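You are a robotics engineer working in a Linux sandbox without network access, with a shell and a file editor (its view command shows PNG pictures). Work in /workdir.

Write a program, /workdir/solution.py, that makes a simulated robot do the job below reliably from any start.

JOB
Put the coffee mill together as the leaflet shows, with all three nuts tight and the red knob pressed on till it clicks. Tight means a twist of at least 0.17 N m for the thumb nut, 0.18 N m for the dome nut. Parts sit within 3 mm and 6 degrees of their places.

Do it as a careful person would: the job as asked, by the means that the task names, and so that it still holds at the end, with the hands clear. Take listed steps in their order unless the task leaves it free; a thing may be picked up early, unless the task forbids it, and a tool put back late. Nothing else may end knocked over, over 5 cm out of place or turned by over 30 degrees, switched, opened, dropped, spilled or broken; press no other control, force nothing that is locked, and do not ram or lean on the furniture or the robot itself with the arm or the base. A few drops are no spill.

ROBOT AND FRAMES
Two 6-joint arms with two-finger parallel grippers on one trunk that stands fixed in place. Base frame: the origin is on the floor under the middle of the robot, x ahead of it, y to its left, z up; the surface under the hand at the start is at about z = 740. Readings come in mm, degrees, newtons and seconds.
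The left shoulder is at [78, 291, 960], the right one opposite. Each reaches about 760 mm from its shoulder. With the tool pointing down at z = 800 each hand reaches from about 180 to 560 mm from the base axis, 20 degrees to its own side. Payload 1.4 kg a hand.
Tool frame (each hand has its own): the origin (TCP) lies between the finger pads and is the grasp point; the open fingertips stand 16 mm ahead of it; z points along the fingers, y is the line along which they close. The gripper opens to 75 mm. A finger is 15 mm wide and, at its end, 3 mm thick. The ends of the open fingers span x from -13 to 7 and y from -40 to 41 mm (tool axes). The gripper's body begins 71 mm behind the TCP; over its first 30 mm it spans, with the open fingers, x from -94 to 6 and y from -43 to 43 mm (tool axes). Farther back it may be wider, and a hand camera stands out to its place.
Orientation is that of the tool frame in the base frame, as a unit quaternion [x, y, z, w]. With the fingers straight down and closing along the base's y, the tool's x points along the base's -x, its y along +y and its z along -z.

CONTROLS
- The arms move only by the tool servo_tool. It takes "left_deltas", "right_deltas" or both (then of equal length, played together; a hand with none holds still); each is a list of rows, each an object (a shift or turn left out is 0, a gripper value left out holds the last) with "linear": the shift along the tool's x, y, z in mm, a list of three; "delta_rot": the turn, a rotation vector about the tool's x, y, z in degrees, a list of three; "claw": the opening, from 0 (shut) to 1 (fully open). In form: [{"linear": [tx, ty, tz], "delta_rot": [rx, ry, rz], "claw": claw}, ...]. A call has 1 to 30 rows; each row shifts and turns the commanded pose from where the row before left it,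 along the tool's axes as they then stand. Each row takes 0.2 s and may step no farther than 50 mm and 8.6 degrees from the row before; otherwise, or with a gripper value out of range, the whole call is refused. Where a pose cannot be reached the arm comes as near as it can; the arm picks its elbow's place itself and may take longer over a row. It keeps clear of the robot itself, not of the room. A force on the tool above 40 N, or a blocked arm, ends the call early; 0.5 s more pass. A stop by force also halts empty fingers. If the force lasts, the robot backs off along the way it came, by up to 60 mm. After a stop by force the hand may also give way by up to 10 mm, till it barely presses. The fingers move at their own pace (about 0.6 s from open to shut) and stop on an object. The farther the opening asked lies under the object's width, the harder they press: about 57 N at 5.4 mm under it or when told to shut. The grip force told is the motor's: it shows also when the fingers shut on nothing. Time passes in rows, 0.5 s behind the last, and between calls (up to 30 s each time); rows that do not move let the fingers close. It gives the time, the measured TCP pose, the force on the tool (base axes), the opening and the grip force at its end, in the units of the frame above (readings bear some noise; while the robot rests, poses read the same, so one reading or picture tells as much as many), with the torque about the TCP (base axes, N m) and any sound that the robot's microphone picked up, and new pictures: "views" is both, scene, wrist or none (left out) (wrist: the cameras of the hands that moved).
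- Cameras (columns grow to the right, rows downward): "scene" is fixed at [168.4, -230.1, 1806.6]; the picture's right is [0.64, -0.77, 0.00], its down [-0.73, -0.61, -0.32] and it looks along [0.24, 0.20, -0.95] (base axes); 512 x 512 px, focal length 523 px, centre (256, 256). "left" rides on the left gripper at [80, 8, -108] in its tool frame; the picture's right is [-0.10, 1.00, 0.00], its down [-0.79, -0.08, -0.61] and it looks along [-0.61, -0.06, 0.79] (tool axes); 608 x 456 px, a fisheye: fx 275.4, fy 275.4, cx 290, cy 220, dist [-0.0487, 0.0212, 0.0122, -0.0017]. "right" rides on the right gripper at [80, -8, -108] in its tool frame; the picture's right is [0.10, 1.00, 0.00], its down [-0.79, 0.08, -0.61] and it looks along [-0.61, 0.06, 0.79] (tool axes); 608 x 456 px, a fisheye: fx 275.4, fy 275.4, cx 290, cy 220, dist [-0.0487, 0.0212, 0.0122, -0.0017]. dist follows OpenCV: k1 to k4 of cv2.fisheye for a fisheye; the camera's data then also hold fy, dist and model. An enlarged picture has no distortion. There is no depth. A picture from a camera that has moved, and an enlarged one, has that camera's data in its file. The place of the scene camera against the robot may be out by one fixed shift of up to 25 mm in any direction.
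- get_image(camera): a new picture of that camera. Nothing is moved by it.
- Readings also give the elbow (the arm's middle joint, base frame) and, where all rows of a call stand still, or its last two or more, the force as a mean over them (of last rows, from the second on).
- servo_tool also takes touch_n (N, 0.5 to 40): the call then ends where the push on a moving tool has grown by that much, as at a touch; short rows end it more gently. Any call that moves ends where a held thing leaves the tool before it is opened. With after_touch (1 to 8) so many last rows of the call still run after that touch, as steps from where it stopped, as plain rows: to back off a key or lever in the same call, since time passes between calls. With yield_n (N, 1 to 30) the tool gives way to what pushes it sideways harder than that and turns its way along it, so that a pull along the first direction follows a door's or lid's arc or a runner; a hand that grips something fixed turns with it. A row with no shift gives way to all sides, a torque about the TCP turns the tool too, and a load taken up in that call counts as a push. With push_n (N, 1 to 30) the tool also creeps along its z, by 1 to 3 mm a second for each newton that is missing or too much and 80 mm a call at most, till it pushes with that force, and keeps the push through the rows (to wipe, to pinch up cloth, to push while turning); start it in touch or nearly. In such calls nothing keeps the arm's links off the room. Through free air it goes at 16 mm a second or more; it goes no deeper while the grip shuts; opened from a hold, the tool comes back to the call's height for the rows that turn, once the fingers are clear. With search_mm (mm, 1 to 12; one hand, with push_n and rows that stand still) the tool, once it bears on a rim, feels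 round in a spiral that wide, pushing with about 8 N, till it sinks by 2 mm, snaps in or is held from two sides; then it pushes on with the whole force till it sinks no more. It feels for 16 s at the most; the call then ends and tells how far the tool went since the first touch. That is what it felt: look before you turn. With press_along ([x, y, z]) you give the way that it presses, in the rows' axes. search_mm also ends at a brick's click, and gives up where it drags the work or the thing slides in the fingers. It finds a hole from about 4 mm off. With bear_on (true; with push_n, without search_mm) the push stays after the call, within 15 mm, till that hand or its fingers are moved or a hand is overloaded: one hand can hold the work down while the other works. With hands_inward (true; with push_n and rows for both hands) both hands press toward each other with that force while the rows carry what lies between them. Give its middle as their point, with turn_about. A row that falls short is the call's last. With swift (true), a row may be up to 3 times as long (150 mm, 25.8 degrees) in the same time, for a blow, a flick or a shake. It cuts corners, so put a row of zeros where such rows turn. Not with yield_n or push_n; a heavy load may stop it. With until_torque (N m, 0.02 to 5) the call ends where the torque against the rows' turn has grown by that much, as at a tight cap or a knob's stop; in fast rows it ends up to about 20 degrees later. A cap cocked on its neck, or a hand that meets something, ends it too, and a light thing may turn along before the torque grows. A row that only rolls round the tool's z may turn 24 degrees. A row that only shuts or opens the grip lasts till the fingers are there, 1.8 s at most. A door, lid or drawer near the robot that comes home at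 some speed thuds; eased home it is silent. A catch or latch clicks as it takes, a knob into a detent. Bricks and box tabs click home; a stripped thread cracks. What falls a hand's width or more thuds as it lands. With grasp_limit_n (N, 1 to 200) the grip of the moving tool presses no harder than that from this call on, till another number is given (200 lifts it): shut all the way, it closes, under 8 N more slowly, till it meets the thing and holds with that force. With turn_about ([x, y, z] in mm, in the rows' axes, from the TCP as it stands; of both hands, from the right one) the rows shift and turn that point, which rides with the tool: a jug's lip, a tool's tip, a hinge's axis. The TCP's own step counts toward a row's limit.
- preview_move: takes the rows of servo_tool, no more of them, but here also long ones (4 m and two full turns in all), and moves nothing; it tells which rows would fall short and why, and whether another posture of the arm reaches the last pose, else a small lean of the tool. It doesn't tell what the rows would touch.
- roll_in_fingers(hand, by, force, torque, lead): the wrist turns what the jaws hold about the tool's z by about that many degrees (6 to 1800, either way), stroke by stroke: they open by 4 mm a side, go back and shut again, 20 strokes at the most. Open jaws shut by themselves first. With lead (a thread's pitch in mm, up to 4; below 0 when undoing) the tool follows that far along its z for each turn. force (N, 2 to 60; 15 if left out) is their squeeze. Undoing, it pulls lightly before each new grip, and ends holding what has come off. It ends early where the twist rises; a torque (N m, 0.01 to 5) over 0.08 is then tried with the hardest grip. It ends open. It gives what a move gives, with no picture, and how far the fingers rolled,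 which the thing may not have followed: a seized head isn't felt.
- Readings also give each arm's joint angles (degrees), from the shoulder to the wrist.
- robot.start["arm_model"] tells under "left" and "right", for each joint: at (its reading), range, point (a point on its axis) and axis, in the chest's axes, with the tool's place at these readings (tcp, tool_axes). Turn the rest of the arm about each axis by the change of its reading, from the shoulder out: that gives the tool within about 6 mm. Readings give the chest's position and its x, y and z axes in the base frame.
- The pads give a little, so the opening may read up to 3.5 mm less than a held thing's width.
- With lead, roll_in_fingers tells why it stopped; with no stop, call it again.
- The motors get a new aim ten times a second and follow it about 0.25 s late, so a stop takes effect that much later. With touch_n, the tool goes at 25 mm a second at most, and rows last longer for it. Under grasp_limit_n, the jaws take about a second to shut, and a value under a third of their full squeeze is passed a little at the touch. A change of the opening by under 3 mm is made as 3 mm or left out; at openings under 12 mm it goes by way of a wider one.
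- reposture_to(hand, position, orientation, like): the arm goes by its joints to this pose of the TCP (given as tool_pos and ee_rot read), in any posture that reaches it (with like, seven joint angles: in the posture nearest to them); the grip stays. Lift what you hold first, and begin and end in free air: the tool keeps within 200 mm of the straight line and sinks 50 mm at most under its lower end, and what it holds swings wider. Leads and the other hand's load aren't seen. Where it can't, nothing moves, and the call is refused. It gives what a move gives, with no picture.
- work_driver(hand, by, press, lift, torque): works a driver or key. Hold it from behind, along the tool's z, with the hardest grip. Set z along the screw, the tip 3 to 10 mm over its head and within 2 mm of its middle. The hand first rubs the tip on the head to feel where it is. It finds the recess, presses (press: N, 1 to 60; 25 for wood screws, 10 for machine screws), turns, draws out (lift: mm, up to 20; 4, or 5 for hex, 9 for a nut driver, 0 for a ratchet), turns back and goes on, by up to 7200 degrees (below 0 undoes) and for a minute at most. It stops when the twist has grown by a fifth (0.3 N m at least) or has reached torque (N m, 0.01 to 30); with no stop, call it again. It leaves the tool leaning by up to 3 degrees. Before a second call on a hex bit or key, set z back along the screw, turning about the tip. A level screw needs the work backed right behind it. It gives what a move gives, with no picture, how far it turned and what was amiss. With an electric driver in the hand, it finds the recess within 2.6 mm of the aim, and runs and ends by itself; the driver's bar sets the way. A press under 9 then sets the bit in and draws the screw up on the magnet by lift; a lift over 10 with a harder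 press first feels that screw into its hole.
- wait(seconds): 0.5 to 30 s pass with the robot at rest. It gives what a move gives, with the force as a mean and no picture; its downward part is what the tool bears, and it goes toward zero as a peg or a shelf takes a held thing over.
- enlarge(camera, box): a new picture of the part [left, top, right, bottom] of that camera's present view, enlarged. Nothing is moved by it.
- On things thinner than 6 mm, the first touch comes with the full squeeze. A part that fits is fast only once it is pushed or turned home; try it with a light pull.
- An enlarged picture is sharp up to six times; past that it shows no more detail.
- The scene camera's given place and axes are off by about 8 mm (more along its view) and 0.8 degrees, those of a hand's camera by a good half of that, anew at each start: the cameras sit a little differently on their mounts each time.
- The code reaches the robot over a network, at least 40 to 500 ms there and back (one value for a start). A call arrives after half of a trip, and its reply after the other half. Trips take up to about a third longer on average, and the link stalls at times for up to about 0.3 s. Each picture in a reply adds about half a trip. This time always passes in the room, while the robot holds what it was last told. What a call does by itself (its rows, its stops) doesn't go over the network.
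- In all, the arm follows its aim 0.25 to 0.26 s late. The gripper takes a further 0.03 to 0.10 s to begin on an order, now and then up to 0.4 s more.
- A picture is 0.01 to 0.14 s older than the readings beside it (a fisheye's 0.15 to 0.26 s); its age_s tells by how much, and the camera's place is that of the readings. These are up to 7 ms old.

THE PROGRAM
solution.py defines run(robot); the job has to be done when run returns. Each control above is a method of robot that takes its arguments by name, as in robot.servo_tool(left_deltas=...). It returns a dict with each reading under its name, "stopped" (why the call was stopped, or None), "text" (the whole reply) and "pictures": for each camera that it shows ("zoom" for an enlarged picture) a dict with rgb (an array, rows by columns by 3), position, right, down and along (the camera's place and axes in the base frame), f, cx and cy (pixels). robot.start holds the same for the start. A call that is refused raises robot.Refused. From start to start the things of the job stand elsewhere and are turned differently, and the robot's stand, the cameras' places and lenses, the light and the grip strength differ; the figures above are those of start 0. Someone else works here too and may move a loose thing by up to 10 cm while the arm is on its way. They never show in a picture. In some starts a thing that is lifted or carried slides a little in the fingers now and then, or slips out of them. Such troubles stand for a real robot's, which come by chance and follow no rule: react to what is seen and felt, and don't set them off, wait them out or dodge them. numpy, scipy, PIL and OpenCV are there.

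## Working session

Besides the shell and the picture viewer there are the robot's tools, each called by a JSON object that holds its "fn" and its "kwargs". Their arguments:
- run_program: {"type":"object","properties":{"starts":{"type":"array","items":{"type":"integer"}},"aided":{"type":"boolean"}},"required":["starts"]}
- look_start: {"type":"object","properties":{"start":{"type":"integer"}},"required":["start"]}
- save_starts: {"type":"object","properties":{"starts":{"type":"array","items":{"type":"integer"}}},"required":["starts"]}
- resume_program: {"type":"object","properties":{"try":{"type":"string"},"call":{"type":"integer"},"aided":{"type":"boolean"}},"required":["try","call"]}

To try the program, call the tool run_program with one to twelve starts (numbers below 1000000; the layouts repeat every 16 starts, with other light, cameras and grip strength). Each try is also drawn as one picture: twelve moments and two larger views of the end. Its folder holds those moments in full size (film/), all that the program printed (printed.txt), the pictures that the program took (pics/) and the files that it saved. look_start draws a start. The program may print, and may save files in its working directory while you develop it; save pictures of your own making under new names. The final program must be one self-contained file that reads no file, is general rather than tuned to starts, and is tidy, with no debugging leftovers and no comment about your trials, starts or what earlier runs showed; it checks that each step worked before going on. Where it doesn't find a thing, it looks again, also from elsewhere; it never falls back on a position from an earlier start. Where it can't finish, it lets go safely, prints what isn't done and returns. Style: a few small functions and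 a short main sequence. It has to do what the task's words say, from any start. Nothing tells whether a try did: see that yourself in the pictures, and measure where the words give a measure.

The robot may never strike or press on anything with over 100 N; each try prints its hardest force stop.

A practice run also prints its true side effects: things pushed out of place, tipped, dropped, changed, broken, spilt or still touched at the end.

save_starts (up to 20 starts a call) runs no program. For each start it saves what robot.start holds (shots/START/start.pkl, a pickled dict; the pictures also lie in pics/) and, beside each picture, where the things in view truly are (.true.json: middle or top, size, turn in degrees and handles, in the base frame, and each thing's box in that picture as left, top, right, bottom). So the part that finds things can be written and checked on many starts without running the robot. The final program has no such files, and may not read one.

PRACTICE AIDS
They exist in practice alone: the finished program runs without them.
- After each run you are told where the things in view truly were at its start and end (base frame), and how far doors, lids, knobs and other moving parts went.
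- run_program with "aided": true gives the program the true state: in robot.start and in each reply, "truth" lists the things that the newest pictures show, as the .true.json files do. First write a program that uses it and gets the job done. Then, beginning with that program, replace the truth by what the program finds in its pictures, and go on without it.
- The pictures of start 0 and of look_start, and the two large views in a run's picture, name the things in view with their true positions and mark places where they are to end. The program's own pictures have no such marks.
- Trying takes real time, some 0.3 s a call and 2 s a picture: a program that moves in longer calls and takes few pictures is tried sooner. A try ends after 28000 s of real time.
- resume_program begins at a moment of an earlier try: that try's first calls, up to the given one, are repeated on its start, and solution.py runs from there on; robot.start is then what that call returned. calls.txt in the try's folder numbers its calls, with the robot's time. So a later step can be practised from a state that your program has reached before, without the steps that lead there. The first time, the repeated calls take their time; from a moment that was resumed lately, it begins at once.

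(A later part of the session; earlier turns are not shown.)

```bash
cd /workdir; cat src/k_screwing.py src/m_crank.py src/z_main.py
```

```text
# ---------------------------------------------------------------- screwing

STUDS = ((48, 48), (-48, -48))
PITCHES, LEAD_INS = {"thumb nut": 0.8, "dome nut": 1.0}, {"thumb nut": 2.5, "dome nut": 1.2}
SLACKS = {"thumb nut": 10, "dome nut": 20}  # by how much the fingers open to turn back
SNUG, TIGHT = 0.15, 0.19  # twists as they are read


def is_tight(felt):
    """Tells whether the last twists are over the limit by more than the wrist's friction can account for."""
    return any(np.mean(felt[-count:]) > TIGHT + 0.2 / count ** 0.5 for count in range(1, len(felt) + 1))


def stroke(side, case, stud):
    """By how many degrees an upright hand can turn a thumb nut, between the hopper and its wrist's limit."""
    out = apply(case, (*stud, 0))[:2] - shoulder(side)[:2]
    aside = abs(wrap(heading(case[:2, :2] @ stud) - heading(out)))
    return min(120, 173 - aside) * (230 < norm(out) < 440)


def threaded(nut):
    """Tells whether a nut was last seen on its thread."""
    return nut.mounted() and nut.seat.miss()[2] < nut.seat.entries[0] - LEAD_INS[nut.kind]


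class Screwing:
    """Turns a nut with an upright hand, stroke by stroke."""

    def __init__(self, bench, nut, arm, place):
        """Brings the nut over its thread, or the fingers round it if it is on that."""
        def usable(grip):
            return grip.arm is arm and slant(grip.pose) < 4

        self.bench, self.nut, self.arm, self.width, self.fitting = bench, nut, arm, GRIPS[nut.kind][0][2], None
        self.opening = self.width + SLACKS[nut.kind]
        if threaded(nut):
            nut.put(nut.seat.pose(nut.seat.miss()[2]), bench.case)
            pairs = rated(bench, nut, nut.pose, filter(usable, grips(bench, nut, nut.pose)))
            if not pairs:
                raise Failed(f"no grip serves for the {nut.kind}")
            approach(bench, nut, pairs[0][1])
            self.grip = pairs[0][1].pose
        else:
            self.fitting = Fitting(bench, nut, ROUND, place, usable)
            self.grip = inv(nut.local)
        self.seat, self.height, self.angle, self.ends = nut.seat, max(0, nut.seat.miss()[2]), 0, []

    def hand(self, angle, height):
        return self.seat.pose(height, yaw=angle) @ self.grip

    def free_angles(self, way):
        """The angles with room for the hand, as far as it can turn one way."""
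        skin = gripper(self.opening).skin
        for angle in range(0, 50 * way, way):
            hand = self.hand(angle, 0)
            spare = min(leeway(self.arm.solve(hand)), self.bench.room(apply(hand, skin[skin[:, 2] < 5]), [self.nut]))
            if spare < 1.5:
                break
            if spare > 6:
                yield angle

    def turn_to(self, angle, height, pace=15, **options):
        angles = np.linspace(self.angle, angle, int(abs(angle - self.angle) / pace) + 2)[1:]
        self.angle = angle
        self.arm.follow([self.arm.solve(self.hand(a, height)) for a in angles], swift=pace > 8, **options)

    def release(self):
        """Opens the fingers; that the crank then springs back in the other hand does no harm."""
        with suppress(Slipped):
            self.arm.jaws(self.opening)

    def turn_back(self):
        """Turns the open fingers back, and lifts them over the nut if they have caught on it."""
        self.release()
        self.turn_to(self.ends[0], self.height, 16, width=self.opening)
        hand = self.hand(self.angle, self.height)
        if self.arm.short_of(hand) > 4:
            log("caught", self.arm.short_of(hand))
            self.arm.move(above(self.arm.pose, 24))
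            self.arm.move(above(hand, 24), 3)
            self.arm.move(hand)

    def turn_on(self, angle, pace, **options):
        """Turns the gripped nut to an angle; gives the twist that is felt, or None if the fingers slip off."""
        self.height = max(0, self.height - PITCHES[self.nut.kind] * (self.angle - angle) / 360)
        try:
            self.turn_to(angle, self.height, pace, **options)
        except Slipped:
            self.angle -= self.arm.way(self.hand(angle, self.height), (0, 0, 0), 1)[5]
            log("slipped off", self.angle, self.arm.width)
            return None
        log("stroke" if options else "firm", self.arm.reply[self.arm.side + "_ft_torque"][2], self.arm.width, self.arm.way(self.hand(self.angle, self.height), (0, 0, 0), 1))
        return self.arm.reply[self.arm.side + "_ft_torque"][2]

    def see_nut(self):
        """Measures where the mill is and how high the nut stands over its seat."""
        self.arm.resync()
        view = self.arm.look(self.nut.middle(), 85)
        self.seat.find(view)
        others = self.bench.solids([self.nut])
        pose, found = best(fit([view], self.nut.shape, self.seat.pose(height), within((0.5, 0.5, 3), 0.3), 1, others)
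                           for height in np.arange(0, self.height + 3, 1.5))
        log("nut", self.nut, view, pose, found, others, untwist(inv(self.seat.pose()) @ pose))
        if found < 0.3:
            raise Lost(self.nut, "is not on its thread")
        if found > 0.5:
            self.height = max(0, (inv(self.seat.pose()) @ pose)[2, 3])
        self.nut.put(self.seat.pose(self.height), self.bench.case)

    def start(self):
        """Presses the nut on and turns it till the thread has it."""
        entry, lead_in = self.seat.entries[0], LEAD_INS[self.nut.kind]
        for _ in range(3):
            self.turn_to(self.ends[0], entry + 4)
            self.seat.local, self.ends, self.angle = self.seat.local @ turn(z=self.angle), self.ends - self.angle, 0
            self.fitting.aim(entry + 3, 0.6)
            self.grip = inv(self.nut.local)
            self.fitting.lower(entry - lead_in - 3.5, entry - lead_in)
            before = self.seat.miss()[2]
            self.turn_to(self.ends[1], entry - lead_in - 5, 7)
            self.height = self.seat.miss()[2]
            log("started", self.seat.miss())
            if self.height < max(entry - lead_in, min(entry - lead_in + 1.2, before - 0.5)):
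                return self.nut.put(self.seat.pose(self.height), self.bench.case)
            self.arm.move(self.hand(self.angle, entry + 4))
        raise Failed(f"the {self.nut.kind} does not take")

    def run_down(self):
        """Turns the nut with a light grip till it begins to resist or must be down."""
        self.turn_back()
        self.see_nut()
        per_stroke, before = PITCHES[self.nut.kind] * (self.ends[0] - self.ends[1]) / 360, 0
        for count in range(1, int(1.2 * self.height / per_stroke) + 3):
            felt = self.turn_on(self.ends[1], 15, width=self.width - 2.5)
            self.turn_back()
            if felt is None or felt + before > SNUG * 2:
                return
            if count % 4 == 0:
                self.see_nut()
            before = felt

    def tighten(self):
        """Turns the nut slowly with the firmest grip till it keeps resisting."""
        felt = []
        for _ in range(16):
            self.see_nut()
            self.arm.settle(self.hand(self.angle, self.height), 1)
            self.arm.jaws(0)
            if self.arm.width < self.width - 8:
                raise Lost(self.nut, "was missed by the fingers")
            last = 0
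            while last is not None and self.angle > self.ends[1] + 8:
                last = self.turn_on(max(self.angle - 15, self.ends[1]), 5)
                felt.append(TIGHT + 0.1 if last is None else last)
                if is_tight(felt):
                    return
            self.turn_back()
        raise Failed(f"the {self.nut.kind} does not get tight")

    def finish(self):
        """Screws the nut down tight and leaves it."""
        self.seat.find(self.arm.look(self.nut.middle(), 85))
        angles = [*self.free_angles(5), *self.free_angles(-5)] or [0]
        self.ends = np.array([max(angles), min(angles)])
        log("ends", self.ends)
        if self.ends[0] - self.ends[1] < 20:
            raise Failed(f"there is no room to turn the {self.nut.kind}")
        if self.fitting:
            self.start()
        self.run_down()
        self.tighten()
        self.release()
        self.turn_to(self.angle, self.height, width=self.opening)
        self.see_nut()
        self.arm.move(above(self.arm.pose, 30))
        if self.height > 4.5:
            raise Failed(f"the {self.nut.kind} is not down")


def screw_thumb_nut(bench, nut):
    bench.named("hopper")[0].seat.watch(3)
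    taken = [other.local[:2, 3] for other in bench.fitted("thumb nut")]
    stud = min((stud for stud in STUDS if all(norm(place - stud) > 9 for place in taken)),
               key=lambda stud: norm(apply(bench.case.pose, (*stud, 0)) - nut.middle()))
    arm = max(bench.arms, key=lambda arm: stroke(arm.side, bench.case.pose, stud))
    Screwing(bench, nut, arm, stud).finish()
# ---------------------------------------------------------------- the crank, its nut and its knob

SWEEP = Shape().turned((32, 190), (112, 258), (130, 298), (130, 420), outline=False)
PLAY = 0.7  # by how many degrees the crank trails the fingers that lead it


def see_square(bench, spindle):
    """Finds how the spindle's square end is turned."""
    view = bench.watch(apply(spindle.pose, (0, 0, 80)), 45, bench.carried(bench.case))
    see_mill(bench, view)
    see_spindle(bench, view)
    others = bench.solids([spindle]) + spindle.solids()
    pose, _ = best(fit([view], SQUARE, spindle.pose @ turn(z=yaw), within(0.3, (0.1, 0.1, 1)), 0.3, others)
                   for yaw in range(0, 90, 3))
    log("square", Thing("square", spindle.pose, SQUARE), view, pose, _, others)
    spindle.put(spindle.pose @ turn(z=heading((inv(spindle.pose) @ pose)[:3, 0])), bench.case)


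def mount_crank(bench, crank):
    """Sets the crank on the spindle's tip, and tries it a little turned either way till it takes the square."""
    if seated(crank):
        return
    if crank.carrier is None:
        see_square(bench, bench.named("spindle")[0])
    fitting = Fitting(bench, crank, range(0, 360, 90), usable=lambda grip: grip.width > 20 and slant(grip.pose) < 35)
    fitting.enter(fitting.seat.entries[0])
    first = fitting.seat.local
    for yaw in (0, 5, -5, 10, -10, 15, -15, 22, -22):
        fitting.arm.move(fitting.hand(13))
        fitting.seat.local = first @ turn(z=yaw)
        fitting.arm.move(fitting.hand(13), 1.5)
        if fitting.lower(-2, 2.5, (0.8,)):
            break
    else:
        raise Failed("the crank does not take the square")
    fitting.leave()
    if not seated(crank):
        raise Failed("the crank is not on its seat")


def crank_at(bench, angle):
    """The crank's pose when it points so far from the case's x."""
    crank = bench.named("crank")[0]
    return bench.case.pose @ turn(z=angle - heading(crank.local[:3, 0])) @ crank.local


def watch_crank(bench):
    """Looks where the crank points, from the case's x."""
    crank = bench.named("crank")[0]
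    view = bench.watch(apply(crank.pose, (20, 0, -20)), 120, bench.carried(bench.case))
    see_mill(bench, view)
    if not see_crank(bench, view, 180):
        raise Failed("the crank is not to be seen")
    return heading(crank.local[:3, 0])


def forks(bench, arms, yaws, tilts):
    """The ways of putting two fingers round the crank's end, or round the knob on it."""
    height, width = (27, 27) if bench.carried(bench.named("crank")[0]) else (1, 20)
    hands = [pinching((82, 0, height + (tilt / 24) ** 2), yaw, tilt)
             @ shift(z=(tilt / 20) ** 2 * np.cos(np.radians(2 * yaw))) for yaw, tilt in product(yaws, tilts)]
    return [Grip(arm, hand, width) for arm, hand in product(arms, hands)]


def fork(bench, grip):
    """Puts two fingers round the crank's end, with a little play."""
    arm, crank = grip.arm, bench.named("crank")[0]
    arm.jaws(grip.opening + 8)
    bench.travel(arm, above(crank.pose @ grip.pose, 40))
    arm.resync()
    view = arm.look(apply(crank.pose, (40, 0, -20)), 120)
    see_mill(bench, view)
    see_crank(bench, view)
    arm.move(above(crank.pose @ grip.pose, 40), 3)
    arm.move(crank.pose @ grip.pose, 1.5)
    arm.jaws(grip.width + 2)
    log("forked", slant(arm.pose), arm.joints)


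def unfork(arm):
    arm.busy = False
    arm.resync()
    arm.jaws(arm.width + SPARE + 6)
    arm.move(above(arm.pose, 40))


def lead_round(grip, poses):
    """Leads the crank through these poses; that it rattles between the fingers does no harm."""
    for k in range(1, len(poses), 6):
        with suppress(Slipped):
            grip.arm.follow([grip.arm.solve(pose @ grip.pose) for pose in poses[k:k + 6]])
    with suppress(Slipped):
        grip.arm.settle(poses[-1] @ grip.pose, 0.8)


def turn_crank(bench, wanted, tolerance):
    """Leads the crank round till it points the wanted way."""
    crank = bench.named("crank")[0]
    turning = [crank, *bench.carried(crank)]
    for _ in range(6):
        angle = watch_crank(bench)
        by = wrap(wanted - angle)
        log("crank", angle, by)
        if abs(by) < tolerance:
            return
        ways = product((1, 0.6, 0.3), forks(bench, bench.arms, (0, 30, -30, 180, 150, 210), (0, 20, 40)))
        options = [(share * min(grip.ease(bench, crank_at(bench, angle + by * part), hover(crank), turning)
                                for part in (0, share / 2, share)) ** 0.3, share, grip) for share, grip in ways]
        worth, share, grip = max(options, key=lambda option: option[0])
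        if worth == 0:
            raise Failed("no hand gets to the crank")
        fork(bench, grip)
        end = angle + by * share + PLAY * np.sign(by)
        lead_round(grip, [crank_at(bench, step) for step in np.linspace(angle, end, int(abs(end - angle) / 5) + 2)])
        crank.put(crank_at(bench, end), bench.case)
        unfork(grip.arm)
    raise Failed("the crank does not point the right way")


def steadying(bench, arm):
    """Where the crank should point for this hand to hold it, clear of the one that turns the nut, and the grip."""
    crank, now, options = bench.named("crank")[0], watch_crank(bench), []
    sweep = Thing("sweep", bench.case.pose, SWEEP)
    for by, grip in product(range(-180, 180, 12), forks(bench, [arm], (180, 165, 150, 195), (60, 70, 80))):
        pose = crank_at(bench, now + by)
        ease = grip.ease(bench, pose, hover(crank), [crank]) / (1 - slant(grip.pose) / 100)
        if ease > 0:
            room = min(sweep.gap(apply(above(pose @ grip.pose, up), gripper(grip.opening).skin)) for up in (0, 20))
            options.append((ease + min(room, 10) / 30 - abs(by) / 1000 - 0.2 * (by != 0), now + by, grip))
    if not options:
        raise Failed("no hand gets to the crank")
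    log("steadying", max(options, key=lambda option: option[0])[:2], now)
    return max(options, key=lambda option: option[0])[1:]


def screw_dome_nut(bench, nut):
    """One hand holds the crank while the other turns the nut."""
    arm = min(bench.arms, key=lambda arm: norm(bench.case.pose[:2, 3] - shoulder(arm.side)[:2]))
    angle, grip = steadying(bench, bench.other(arm))
    if abs(wrap(angle - heading(bench.named("crank")[0].local[:3, 0]))) > 5:
        turn_crank(bench, angle, 5)
    screwing = Screwing(bench, nut, arm, (0, 0))
    arm.busy = True
    fork(bench, grip)
    arm.busy, grip.arm.busy = False, True
    screwing.finish()
    bench.park(arm)
    unfork(grip.arm)


def press_knob(bench, knob):
    """Presses on the knob with the fingertips, harder and harder, till it clicks."""
    tips = [Grip(arm, pinching((0, 0, 35.5), yaw, tilt), 7 - SPARE)
            for arm, yaw, tilt in product(bench.arms, ROUND, (0, 10, 20))]
    pairs = rated(bench, knob, knob.pose, tips)
    if not pairs:
        raise Failed("no hand gets to the knob")
    arm, on_top = pairs[0][1].arm, pairs[0][1].pose
    approach(bench, knob, pairs[0][1])
    try:
        for force in range(6, 31 if bench.mishaps else 27, 4):
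            if not arm.clicks:
                arm.load = ((0, 0, 16), -force)
                arm.move(knob.seat.pose() @ on_top)
                log("press", force, untwist(inv(knob.seat.pose()) @ arm.pose @ inv(on_top)), arm.reply[arm.side + "_contact_force"], arm.clicks)
    finally:
        arm.load = NO_LOAD
    arm.move(above(arm.pose, 30))


def mount_knob(bench, knob):
    if not knob.mounted():
        turn_crank(bench, 0, 3)
        fitting = Fitting(bench, knob, ROUND, (82, 0), lambda grip: slant(grip.pose) < 30)
        for arm in bench.arms:
            arm.clicks = 0
        fitting.enter(fitting.seat.entries[0])
        fitting.slide(3)
        fitting.leave()
    if not any(arm.clicks for arm in bench.arms):
        press_knob(bench, knob)
    knob.seat.watch(8)
    if not (any(arm.clicks for arm in bench.arms) and seated(knob)):
        raise Failed("the knob did not click home")
# ---------------------------------------------------------------- the job

def withdraw(bench, arm):
    """Takes a hand back from its work, with the part that it still holds."""
    arm.busy = False
    arm.resync()
    for thing in bench.carried(arm):
        if thing is bench.case or arm.width < 3:
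            thing.put(thing.pose)
            thing.astray, arm.load = True, NO_LOAD
    if not bench.carried(arm):
        arm.jaws(min(OPEN, arm.width + SPARE))
    if arm.haven is not None:
        haven, arm.haven = arm.haven, None
        arm.shunned.append(arm.bound_for)
        arm.move(haven)


def free_hands(bench):
    for arm in bench.arms:
        withdraw(bench, arm)
    for part in [part for arm in bench.arms for part in bench.carried(arm)]:
        carry(bench, part, shifting(bench, part))


def on_mill(part, enough):
    """Looks from two sides whether a part that was on its way to its seat has come to rest there."""
    for aside in (0, 40) if part.seat else ():
        with suppress(Lost):
            part.seat.watch(part.seat.clear, enough, aside)
            part.astray = False
            return True
    return False


def recover(bench):
    """After a mishap: frees the hands, and finds the case and whatever has gone astray."""
    free_hands(bench)
    find_case(bench)
    astray = [part for part in bench.things if part.astray and part.kind in KIT and not part.fitted]
    gone = [part for part in astray if not on_mill(part, 0.6)]
    for part in gone:
        bench.things.remove(part)
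        bench.last_seen = part.middle()
    if missing(bench) - {"block"}:
        survey(bench, bench.last_seen)
    bench.things += [part for part in gone if part.kind in missing(bench) and on_mill(part, 0.42)]


def next_part(bench, kind):
    """The part of a kind that is to be fitted next: one that is on the mill already, or else the nearest."""
    parts = [part for part in bench.named(kind) if not part.fitted]
    if not parts:
        raise Failed(f"the {kind} was not found")
    return min(parts, key=lambda part: part.pose[0, 3] * (part.carrier is None))


def persist(bench, work):
    """Does a piece of work, putting things in order and trying again after a mishap."""
    for bench.mishaps in range(7):
        try:
            if bench.mishaps:
                recover(bench)
            return work()
        except (Failed, ValueError) as mishap:
            print(f"Held up: {mishap}.")
            log("mishap", mishap)
    raise Failed("it went wrong too often")


def assemble(bench, kind, step):
    part = next_part(bench, kind)
    step(bench, part)
    part.fitted = True


def mount_spindle(bench, spindle):
    if spindle.carrier is None:
        stand_case(bench, False)
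        shut_drawer(bench, bench.named("drawer")[0])
    mount(bench, spindle)


def mount_bush(bench, bush):
    bench.named("hopper")[0].seat.watch(3)
    mount(bench, bush)


def last_touches(bench):
    turn_crank(bench, 0, 1.2)
    shut_drawer(bench, bench.named("drawer")[0])


STEPS = (
    ("drawer", insert_drawer),
    ("spindle", mount_spindle),
    ("ring burr", lambda bench, ring: mount(bench, ring, (0, 180))),
    ("hopper", lambda bench, hopper: mount(bench, hopper, (45, 225))),
    ("thumb nut", screw_thumb_nut),
    ("thumb nut", screw_thumb_nut),
    ("bush", mount_bush),
    ("lid", mount),
    ("collar", mount),
    ("crank", mount_crank),
    ("dome nut", screw_dome_nut),
    ("knob", mount_knob),
)


def leave_off(bench):
    """Sets down whatever is still held, and takes the hands clear."""
    for work in [lambda: free_hands(bench)] + [lambda arm=arm: bench.park(arm) for arm in bench.arms]:
        for _ in range(3):
            with suppress(Failed, ValueError):
                work()
                break


def run(robot):
    arms, bench = [Arm(robot, side) for side in SIDES], None
    to_do = [kind for kind, _ in STEPS] + ["last check"]
    try:
        bench = Bench(arms, calibrate(arms))
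        persist(bench, lambda: survey(bench))
        for kind, step in STEPS:
            persist(bench, lambda: assemble(bench, kind, step))
            log("done", kind, bench)
            to_do.pop(0)
        persist(bench, lambda: last_touches(bench))
        print("The mill is together.")
    except Failed as mishap:
        print(f"Stopped, as {mishap}. Not done: {', '.join(to_do)}.")
    if bench:
        leave_off(bench)
```

```bash
cd /workdir; cat src/b_vision.py src/c_parts.py
```

```text
# ---------------------------------------------------------------- shapes and pictures

class Shape:
    """A body as convex solids, with the edges that show on it and points on its skin."""

    def __init__(self, step=1.5, rough=0):
        """step: the spacing of its edge points; rough: how far the true edges stray from them."""
        self.step, self.rough, self.solids, self.cones, self.rims = step, rough, [], [], []
        self.points, self.ways, self.skin = np.zeros((3, 0, 3))

    def solid(self, corners):
        corners = np.array(corners, float)
        hull = ConvexHull(corners)
        self.solids.append(np.unique(hull.equations.round(5), axis=0))
        shares = np.array([(i, j, 12 - i - j) for i in range(13) for j in range(13 - i)]) / 12
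        skin = np.vstack([corners, (shares @ corners[hull.simplices]).reshape(-1, 3)])
        self.skin = np.r_[self.skin, skin[np.unique(np.round(skin / 7), axis=0, return_index=True)[1]]]
        return self

    def edge(self, points, ways):
        self.points, self.ways = np.r_[self.points, points], np.r_[self.ways, ways]
        return self

    def marks(self, length):
        count = int(length / self.step) + 1
        return (np.arange(count)[:, None] + 0.5) / count

    def line(self, *corners):
        for a, b in zip(np.array(corners[:-1], float), np.array(corners[1:], float)):
            shares = self.marks(norm(b - a))
            self.edge(a + shares * (b - a), 0 * shares + unit(b - a))
        return self

    def ring(self, radius, z, x=0, arc=(0, 360)):
        first, span = np.radians([arc[0], arc[1] - arc[0]])
        a = first + span * self.marks(max(radius, 2 * self.step) * span)
        return self.edge(np.c_[x + radius * np.cos(a), radius * np.sin(a), z + 0 * a],
                         np.c_[-np.sin(a), np.cos(a), 0 * a])

    def square(self, xs, ys, z):
        return self.line(*[(xs[i], ys[j], z) for i, j in ((0, 0), (1, 0), (1, 1), (0, 1), (0, 0))])

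    def block(self, xs, ys, zs):
        return self.solid([(x, y, z) for x in xs for y in ys for z in zs])

    def box(self, xs, ys, zs):
        for x, y in ((x, y) for x in xs for y in ys):
            self.line((x, y, zs[0]), (x, y, zs[1]))
        return self.block(xs, ys, zs).square(xs, ys, zs[0]).square(xs, ys, zs[1])

    def turned(self, *profile, x=0, outline=True):
        """A round solid from (radius, z) pairs."""
        for (r0, z0), (r1, z1) in zip(profile, profile[1:] if outline else ()):
            self.cones.append((np.array([x, 0., z0]), np.array([x, 0., z1]), r0, r1))
        return self.solid([(x + r * np.cos(a), r * np.sin(a), z)
                           for r, z in profile for a in np.radians(range(0, 360, 15))])

    def rounded(self, *profile):
        """A smooth round solid, of which only the silhouette shows."""
        normals = np.r_[[(0, -1)], unit(np.diff(profile, axis=0)) @ [[0, -1], [1, 0]], [(0, 1)]]
        self.rims += [(Shape(self.step).ring(*corner), *pair) for corner, *pair in zip(profile, normals, normals[1:])]
        return self.turned(*profile)

    def add(self, other, pose=np.eye(4)):
        self.solids += other.placed(pose)
        self.cones += [(apply(pose, a), apply(pose, b), *radii) for a, b, *radii in other.cones]
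        self.skin = np.r_[self.skin, apply(pose, other.skin)]
        return self.edge(apply(pose, other.points), other.ways @ pose[:3, :3].T)

    def placed(self, pose):
        back = inv(pose)
        return [planes @ back for planes in self.solids]

    def middle(self):
        return (self.skin.min(0) + self.skin.max(0)) / 2

    def radius(self):
        return norm(self.skin - self.middle(), axis=1).max()

    def outline(self, eye):
        """The edges and the silhouette lines of the round solids, as seen from eye."""
        points, ways = [self.points], [self.ways]
        for a, b, r0, r1 in self.cones:
            axis, shares = unit(b - a), self.marks(norm(b - a))
            height = (eye - a) @ axis
            out = eye - a - height * axis
            cosine = (r0 + (r1 - r0) * height / norm(b - a)) / norm(out)
            for sine in np.sqrt(1 - cosine ** 2) * np.array([1, -1]) if abs(cosine) < 1 else ():
                side = cosine * unit(out) + sine * np.cross(axis, unit(out))
                low, high = a + r0 * side, b + r1 * side
                points.append(low + shares * (high - low))
                ways.append(0 * shares + unit(high - low))
        for rim, below, above in self.rims:
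            sights = eye - rim.points
            sights = np.c_[(sights[:, :2] * unit(rim.points[:, :2])).sum(1), sights[:, 2]]
            grazed = (sights @ below) * (sights @ above) < 0
            points.append(rim.points[grazed])
            ways.append(rim.ways[grazed])
        return np.vstack(points), np.vstack(ways)


def hidden(points, eye, solids):
    """Which points lie behind one of the solids."""
    behind = np.zeros(len(points), bool)
    for planes in solids:
        rate = (eye - points) @ planes[:, :3].T
        share = (-0.06 - points @ planes[:, :3].T - planes[:, 3]) / np.where(abs(rate) < 1e-9, 1e-9, rate)
        behind |= np.where(rate < 0, share, 0).max(1).clip(0) < np.where(rate >= 0, share, 1).min(1)
    return behind


def gap(points, solids):
    """Roughly the least distance from the points to the solids; below 0 inside."""
    return min([(points @ planes[:, :3].T + planes[:, 3]).max(1).min(initial=999) for planes in solids] + [999])


def tint(vivid):
    """The logarithms of green over red and of green over blue."""
    return (vivid[..., 1:2] - vivid[..., ::2]) / 2.8


class View:
    """A picture with its camera's pose and the solids that stand in its way."""

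    def __init__(self, picture, camera, screens=()):
        self.rgb, self.camera, self.screens = picture["rgb"], camera, list(screens)
        self.f, self.dist = picture["f"], picture.get("dist")
        self.centre = np.array([picture["cx"], picture["cy"]]) - 0.5
        image = cv2.GaussianBlur(np.log(self.rgb.astype(np.float32) + 20), (0, 0), 1.0)
        self.vivid, self.grains, self.copies = cv2.transform(image, 2.8 * np.eye(3) - 2 / 3), {}, {}
        self.noise = np.median(norm(self.vivid[2::4] - self.vivid[:-2:4], axis=2)) / 2

    def shrunk(self, factor):
        """The same view with fewer pixels."""
        if factor > 1 and factor not in self.copies:
            rgb = cv2.resize(self.rgb, None, fx=1 / factor, fy=1 / factor, interpolation=cv2.INTER_AREA)
            cx, cy = (self.centre + 0.5) / factor
            picture = {"rgb": rgb, "f": self.f / factor, "cx": cx, "cy": cy, "dist": self.dist}
            self.copies[factor] = View(picture, self.camera, self.screens)
        return self.copies.get(factor, self)

    def bend(self, angle):
        return 1 + angle ** 2 * np.polyval(self.dist[::-1], angle ** 2)

    def project(self, points):
        local = apply(inv(self.camera), points)
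        if self.dist is None:
            return local[..., :2] / local[..., 2:].clip(1e-3) * self.f + self.centre
        angle = np.arctan2(norm(local[..., :2], axis=-1, keepdims=True), local[..., 2:])
        return unit(local[..., :2]) * angle * self.bend(angle) * self.f + self.centre

    def ray(self, pixels):
        flat = (np.asarray(pixels, float) - self.centre) / self.f
        size = norm(flat, axis=-1, keepdims=True)
        angle = np.arctan(size)
        for _ in range(0 if self.dist is None else 8):
            angle = size / self.bend(angle)
        return np.concatenate([unit(flat) * np.sin(angle), np.cos(angle)], -1) @ self.camera[:3, :3].T

    def inside(self, pixels, border=4):
        return ((pixels > border) & (pixels < np.array(self.rgb.shape[1::-1]) - border - 1)).all(-1)

    def tints(self, points):
        """The tints at those of the points that are in the picture."""
        pixels = self.project(points)
        return tint(self.vivid[tuple(pixels[self.inside(pixels)].round().astype(int).T[::-1])])

    def edges(self, shape, pose, others=()):
        """The visible edge points of a shape, their pixels and their normals in the picture."""
        eye = self.camera[:3, 3]
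        points, ways = shape.outline(apply(inv(pose), eye))
        places = apply(pose, points)
        pixels = self.project(places)
        runs = self.project(apply(pose, points + 0.1 * ways)) - pixels
        keep = np.flatnonzero(self.inside(pixels) & (norm(runs, axis=1) * norm(places - eye, axis=1) > 0.02 * self.f))
        keep = keep[~hidden(places[keep], eye, [*shape.placed(pose), *others, *self.screens])]
        return points[keep], pixels[keep], unit(runs[keep]) @ [[0, 1], [-1, 0]]

    def match(self, pixels, normals, width):
        """How far along each normal the picture's nearest edge lies, and how clear it is."""
        reach = int(2 * width) + 3
        steps, profile = np.arange(-reach, reach + 1), 0
        for aside in (-2, 0, 2):
            spots = (pixels + aside * normals @ [[0, 1], [-1, 0]])[:, None] + steps[:, None] * normals[:, None]
            profile = profile + cv2.remap(self.vivid, spots.astype(np.float32), None, cv2.INTER_CUBIC,
                                          borderMode=cv2.BORDER_REPLICATE) / 3
        slope = norm(profile[:, 2:] - profile[:, :-2], axis=2) / 2
        a, b, c, steps = slope[:, :-2], slope[:, 1:-1], slope[:, 2:], steps[2:-2]
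        peaks = (b >= a) & (b > c)
        nearest = (peaks * (b - self.noise).clip(1e-4, 0.12) ** 0.8 * np.exp(-0.5 * (steps / width) ** 2)).argmax(1)
        a, b, c, peak = (table[np.arange(len(nearest)), nearest] for table in (a, b, c, peaks))
        clear = peak * ((b - 1.4 * self.noise) / 0.03).clip(0, 1)
        return steps[nearest] + peak * 0.5 * (a - c) / np.minimum(a - 2 * b + c, -1e-6), clear

    def grain(self, scale):
        """The directions of the picture's edges at a coarser scale, as doubled angles."""
        if scale not in self.grains:
            small = cv2.resize(self.vivid, None, fx=1 / scale, fy=1 / scale, interpolation=cv2.INTER_AREA)
            gx, gy = cv2.Sobel(small, -1, 1, 0) / 8, cv2.Sobel(small, -1, 0, 1) / 8
            xx, yy, xy = (gx * gx).sum(2), (gy * gy).sum(2), (gx * gy).sum(2)
            doubled = np.dstack([xx - yy, 2 * xy]) / (xx + yy + 3e-3)[..., None]
            self.grains[scale] = cv2.GaussianBlur(doubled, (0, 0), 0.8)
        return self.grains[scale]

    def detail(self, place):
        """Pixels per mm at a place."""
        return self.f / norm(place - self.camera[:3, 3])

    def sweep(self, shape, pose, reach, slack=1.0, others=()):
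        """Slides the outline over the picture by up to reach mm; gives the best score and pose."""
        middle = apply(pose, shape.middle())
        sight = middle - self.camera[:3, 3]
        _, pixels, normals = self.edges(shape, pose, others)
        scale = max(1, round(slack * self.detail(middle)))
        cells = int(reach * self.detail(middle) / scale) + 1
        size = 2 * cells + 1
        grain, votes = np.pad(self.grain(scale), ((cells, cells + 1),) * 2 + ((0, 0),)), np.zeros((size, size))
        for (x, y), (nx, ny) in zip(((pixels + 0.5) / scale).astype(int), normals.astype(np.float32)):
            votes += grain[y:y + size, x:x + size] @ np.array([nx * nx - ny * ny, 2 * nx * ny])
        slide = (np.array(np.unravel_index(votes.argmax(), votes.shape))[::-1] - cells) * scale
        moved = frame(self.ray(self.project(middle) + slide) * norm(sight) - sight) @ pose
        return votes.max() / max(len(pixels), 30), moved


def within(shifts, turns, axes=np.eye(4)):
    """The information matrix of a pose that is known to so many mm and degrees along these axes."""
    both = np.kron(np.eye(2), axes[:3, :3])
    return both @ np.diag(np.r_[np.ones(3) * shifts, np.ones(3) * turns] ** -2.0) @ both.T


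def hinged(shape, pivot, holds):
    """The information matrix about a shape's middle, from one about a pivot."""
    away = frame(pivot - shape.middle())
    rates = slopes(lambda x: untwist(inv(away) @ twist(x) @ away), np.zeros(6))
    return rates.T @ holds @ rates


def fit(views, shape, pose, holds, slack=1.0, others=()):
    """Draws a shape's edges onto those of the pictures.

    holds: how well the pose is known before, about the shape's middle and in its axes.
    slack: by how many mm the edges may be off at first.
    Gives the pose, the share of edges that were found and the information matrix.
    """
    middle, prior = frame(shape.middle()), pose
    views = [view.shrunk(round(2 * shape.rough * view.detail(pose[:3, 3])) / 2) for view in views]
    widest = np.clip(1.3 * slack * views[0].detail(apply(pose, shape.middle())), 2, 20)
    for width in [*np.geomspace(widest, 1.5, int(np.log(widest) * 2.5) + 1), 1.5]:
        rows, misses, weights = [], [], []
        for view in views:
            points, pixels, normals = view.edges(shape, pose, others)
            if len(points):
                miss, weight = view.match(pixels, normals, width)
                points = points - middle[:3, 3]
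                rows.append(slopes(lambda x: (view.project(apply(pose @ middle @ twist(x), points)) * normals).sum(1),
                                   np.zeros(6), 0.01))
                misses.append(miss)
                weights.append(weight)
        if not rows:
            return pose, 0.0, holds
        rows, miss, weight = np.vstack(rows), np.concatenate(misses), np.concatenate(weights)
        away, step = untwist(inv(prior @ middle) @ pose @ middle), np.zeros(6)
        for _ in range(6):
            trust = weight / (1 + ((miss - rows @ step) / (0.5 * width)) ** 2) ** 2 / (4 + width ** 2)
            information = rows.T @ (rows * trust[:, None]) + holds
            step = np.linalg.solve(information, rows.T @ (trust * miss) - holds @ away)
        pose = pose @ middle @ twist(step) @ inv(middle)
    found = weight * np.exp(-0.5 * ((miss - rows @ step) / 1.5) ** 2)
    return pose, found.sum() / max(len(found), 15), information


def best(fits):
    """The pose of the fit that found the most edges, and their share."""
    return max(fits, key=lambda fitted: fitted[1])[:2]


def likeliest(view, shape, guesses, count, others, slack=1.5):
    """The guesses whose outlines lie best on the picture as they are."""
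    return sorted(guesses, key=lambda guess: -view.sweep(shape, guess, 0, slack, others)[0])[:count]


def seek(view, shape, guesses, reach, holds, others=(), tries=1, slack=1.0):
    """Sweeps each guess over the picture and fits the most promising ones."""
    swept = sorted((view.sweep(shape, guess, reach, slack, others) for guess in guesses), key=lambda s: -s[0])
    return best(fit([view], shape, pose, holds, 1.5 * slack, others) for _, pose in swept[:tries])


def refit(view, shape, pose, holds, reach, others):
    """Fits a shape near where it should be; gives its pose and the share of its edges that were found."""
    guesses = [view.sweep(shape, pose, reach, 0.8, others)[1], pose]
    return best(fit([view], shape, guess, holds, 1.2, others) for guess in guesses)
# ---------------------------------------------------------------- the parts (origin: middle of the foot)

TOP = 100.0
FRONT = Shape(3).line((-44.2, -62, 12), (-44.2, -62, 54), (44.2, -62, 54), (44.2, -62, 12))
FRONT.add(Shape(3).square((-25, 25), (64.4, 80.7), 0), frame((0, -62.1, 0), (90, 0, 0)))


def case_shape():
    """The drawer's opening faces -y."""
    case = Shape(4).block((-70, 70), (-70, 70), (0, 11)).square((-70, 70), (-70, 70), 11)
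    case.box((-62, 62), (-62, 62), (12, 88.5)).box((-66.8, 66.8), (-66.8, 66.8), (88.5, TOP)).add(FRONT)
    half = Shape(2).ring(39.8, TOP, arc=(0, 180)).ring(21.7, TOP, arc=(18, 162))
    half.line((22, -5.45, TOP), (26.8, -5.45, TOP), (26.8, 5.45, TOP), (22, 5.45, TOP))
    half.add(Shape(2).turned((2.45, TOP), (2.45, 111)), shift(48, 48))
    return case.add(half).add(half, turn(z=180))


def drawer_shape():
    """The origin lies on the back of the front panel; the box runs along +y."""
    drawer = Shape(3).box((-47.5, 47.5), (-7.6, 0), (0, 45)).block((-43.1, 43.1), (0, 103), (0, 5))
    drawer.block((-43.1, -38.2), (0, 103), (0, 38)).block((38.2, 43.1), (0, 103), (0, 38))
    drawer.block((-40, 40), (100.5, 105.6), (0, 38))
    for z in (0, 38.2):
        drawer.line((-43.1, 0, z), (-43.1, 99, z)).line((43.1, 0, z), (43.1, 99, z))
        drawer.line((-38, 105.6, z), (38, 105.6, z))
    drawer.line((-38.2, 0, 38.2), (-38.2, 100.5, 38.2), (38.2, 100.5, 38.2), (38.2, 0, 38.2))
    pull = Shape().turned((5, 0), (5, 9)).turned((8.9, 10.1), (8.9, 18.1)).ring(8.9, 10.1).ring(7.9, 19.1)
    return drawer.add(pull, frame((0, -7.6, 24.5), (90, 0, 0)))


def spindle_shape():
    spindle = Shape().turned((4, 0), (4, 10), outline=False).turned((15.25, 11.1), (15.25, 15), (7.35, 33.4))
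    spindle.ring(15.25, 11.1).ring(7.35, 33.4).turned((5, 33.4), (5, 93)).ring(5, 93)
    return spindle.box((-3.3, 3.3), (-3.3, 3.3), (93, 103.6)).turned((3, 103.6), (3, 112)).ring(2, 112.8)


SQUARE = Shape(0.5).box((-3.3, 3.3), (-3.3, 3.3), (93, 103.6))


def ring_shape():
    ring = Shape(1).turned((20.8, 0.5), (20.8, 21.5)).ring(20.8, 0.4).ring(20.8, 22).ring(17.5, 22)
    return ring.box((20, 25.65), (-4.1, 4.1), (0, 8.9)).box((-25.65, -20), (-4.1, 4.1), (0, 8.9))


def hopper_shape():
    hopper = Shape(2).turned((25.15, 0), (25.15, 16.3)).turned((25.15, 16.3), (33, 34.3), (33, 41))
    hopper.ring(25.15, 2.5).ring(33, 46).ring(30.35, 46).ring(11.05, 41.5).ring(7.35, 41.5)
    ear = Shape(2).block((23, 60), (-8.9, 8.9), (0, 2.5)).turned((11.85, 0), (11.85, 2.5), x=67.9, outline=False)
    for z in (0, 2.5):
        ear.ring(11.85, z, 67.9, (-125, 125)).line((24, 8.9, z), (58, 8.9, z)).line((24, -8.9, z), (58, -8.9, z))
    return hopper.add(ear.ring(3.4, 2.5, 67.9)).add(ear, turn(z=180))


def crank_shape():
    crank = Shape().turned((10.8, 0), (10.8, 11.6)).ring(10.8, 0.6).ring(10.8, 11.6)
    crank.square((-3.63, 3.63), (-3.63, 3.63), 11.6)
    crank.turned((9.8, 0), (9.8, 8.2), x=82).ring(9.8, 0.6, 82).ring(9.8, 8.2, 82)
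    crank.turned((3, 8.2), (3, 24.5), x=82).ring(2, 25.6, 82).block((8, 74), (-5.85, 5.85), (0, 7.2))
    for y, z in ((y, z) for y in (-5.85, 5.85) for z in (0.6, 7.2)):
        crank.line((10, y, z), (72, y, z))
    return crank


@cache
def hand_shape(width):
    """The gripper in its tool frame; only the fingers have edges."""
    cuts = ((16, -6, 2.5), (-7, -26, 7), (-30, -46, 15.5), (-43, -62, 20), (-57, -95, 24), (-70, -95, 24))
    finger = Shape().solid([(x, width / 2 + y, z) for z, back, thick in cuts[:3]
                            for x in (6.5, back) for y in ((6.5 - x) / 30, thick)])
    finger.solid([(x, width / 2 + y, z) for z, back, thick in cuts[2:] for x in (6.5, back) for y in (0, thick)])
    for line in (((6.5, 2.8, 14.5), (6.5, 7.28, -10.44), (6.5, 15.41, -30)), ((-8.88, 0, 14), (-37.42, 1.22, -20)),
                 ((6.5, 0.6, 16), (6.5, 1.8, 16))):
        finger.line(*(np.array(line) + (0, width / 2, 0)))
    hand = Shape().add(finger).add(finger, np.diag([1., -1, 1, 1])).block((-95, 6.5), (-45, 45), (-100, -70))
    return hand.block((-120, 0), (-45, 45), (-200, -100))


@cache
def gripper(width):
    """The hand with its camera."""
    hand = Shape().add(hand_shape(width))
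    return hand.block((65, 103), (-28, 28), (-137, -100)).block((0, 65), (-15, 15), (-127, -112))


KIT = ("drawer", "spindle", "ring burr", "hopper", "thumb nut", "thumb nut", "bush", "lid", "collar", "crank",
       "dome nut", "knob")
SLAB_EDGE = Shape(5).block((150, 163), (-220, 220), (845, 857)).line((163, -220, 857), (163, 220, 857))
POST = Shape().turned((85, 860), (85, 1020), outline=False)
TRUNK = Shape().block((-100, 163), (-500, 500), (815, 860)).add(POST, shift(60, 300)).add(POST, shift(60, -300))
SHAPES = {
    "case": case_shape(), "drawer": drawer_shape(), "spindle": spindle_shape(), "ring burr": ring_shape(),
    "hopper": hopper_shape(), "crank": crank_shape(),
    "block": Shape(2).box((-30, 30), (-30, 30), (0, 20)).ring(4.5, 20),
    "thumb nut": Shape(1).turned((6.95, 0), (6.95, 4.4)).turned((12.15, 4.4), (12.15, 13))
    .ring(6.95, 0).ring(12.15, 4.5).ring(11.5, 14).ring(2.8, 14),
    "bush": Shape(1).turned((7.1, 0), (7.1, 8.5)).turned((10.45, 8.5), (10.45, 26.9))
    .ring(7.1, 0.2).ring(10.45, 8.5).ring(10.45, 27).ring(5.3, 27),
    "lid": Shape().turned((33.9, 0.2), (33.9, 2), (14.9, 5), outline=False).turned((14.9, 5), (14.9, 13.5))
    .ring(33.9, 0.2).ring(33.9, 2).ring(14.9, 5).ring(14.45, 14).ring(11.05, 14),
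    "collar": Shape(1).turned((16.95, 0.7), (16.95, 8), outline=False).ring(16.95, 0.7).ring(16.07, 9).ring(5.43, 9),
    "dome nut": Shape(1, 0.35).turned((11.3, 0), (12.66, 1.06), (12.79, 10)).ring(12.66, 1.06).ring(12.79, 10)
    .ring(3.3, 0).rounded((12.76, 10), (9.65, 15.5), (5.5, 17.2), (0.5, 17.7)),
    "knob": Shape(1).turned((9.6, 0), (9.6, 17.4)).ring(9.6, 0).ring(9.6, 17.4).ring(4.5, 0)
    .rounded((9.65, 17.4), (13.6, 23.3), (13.6, 31.15), (9.7, 34.5), (3, 36)),
}
```

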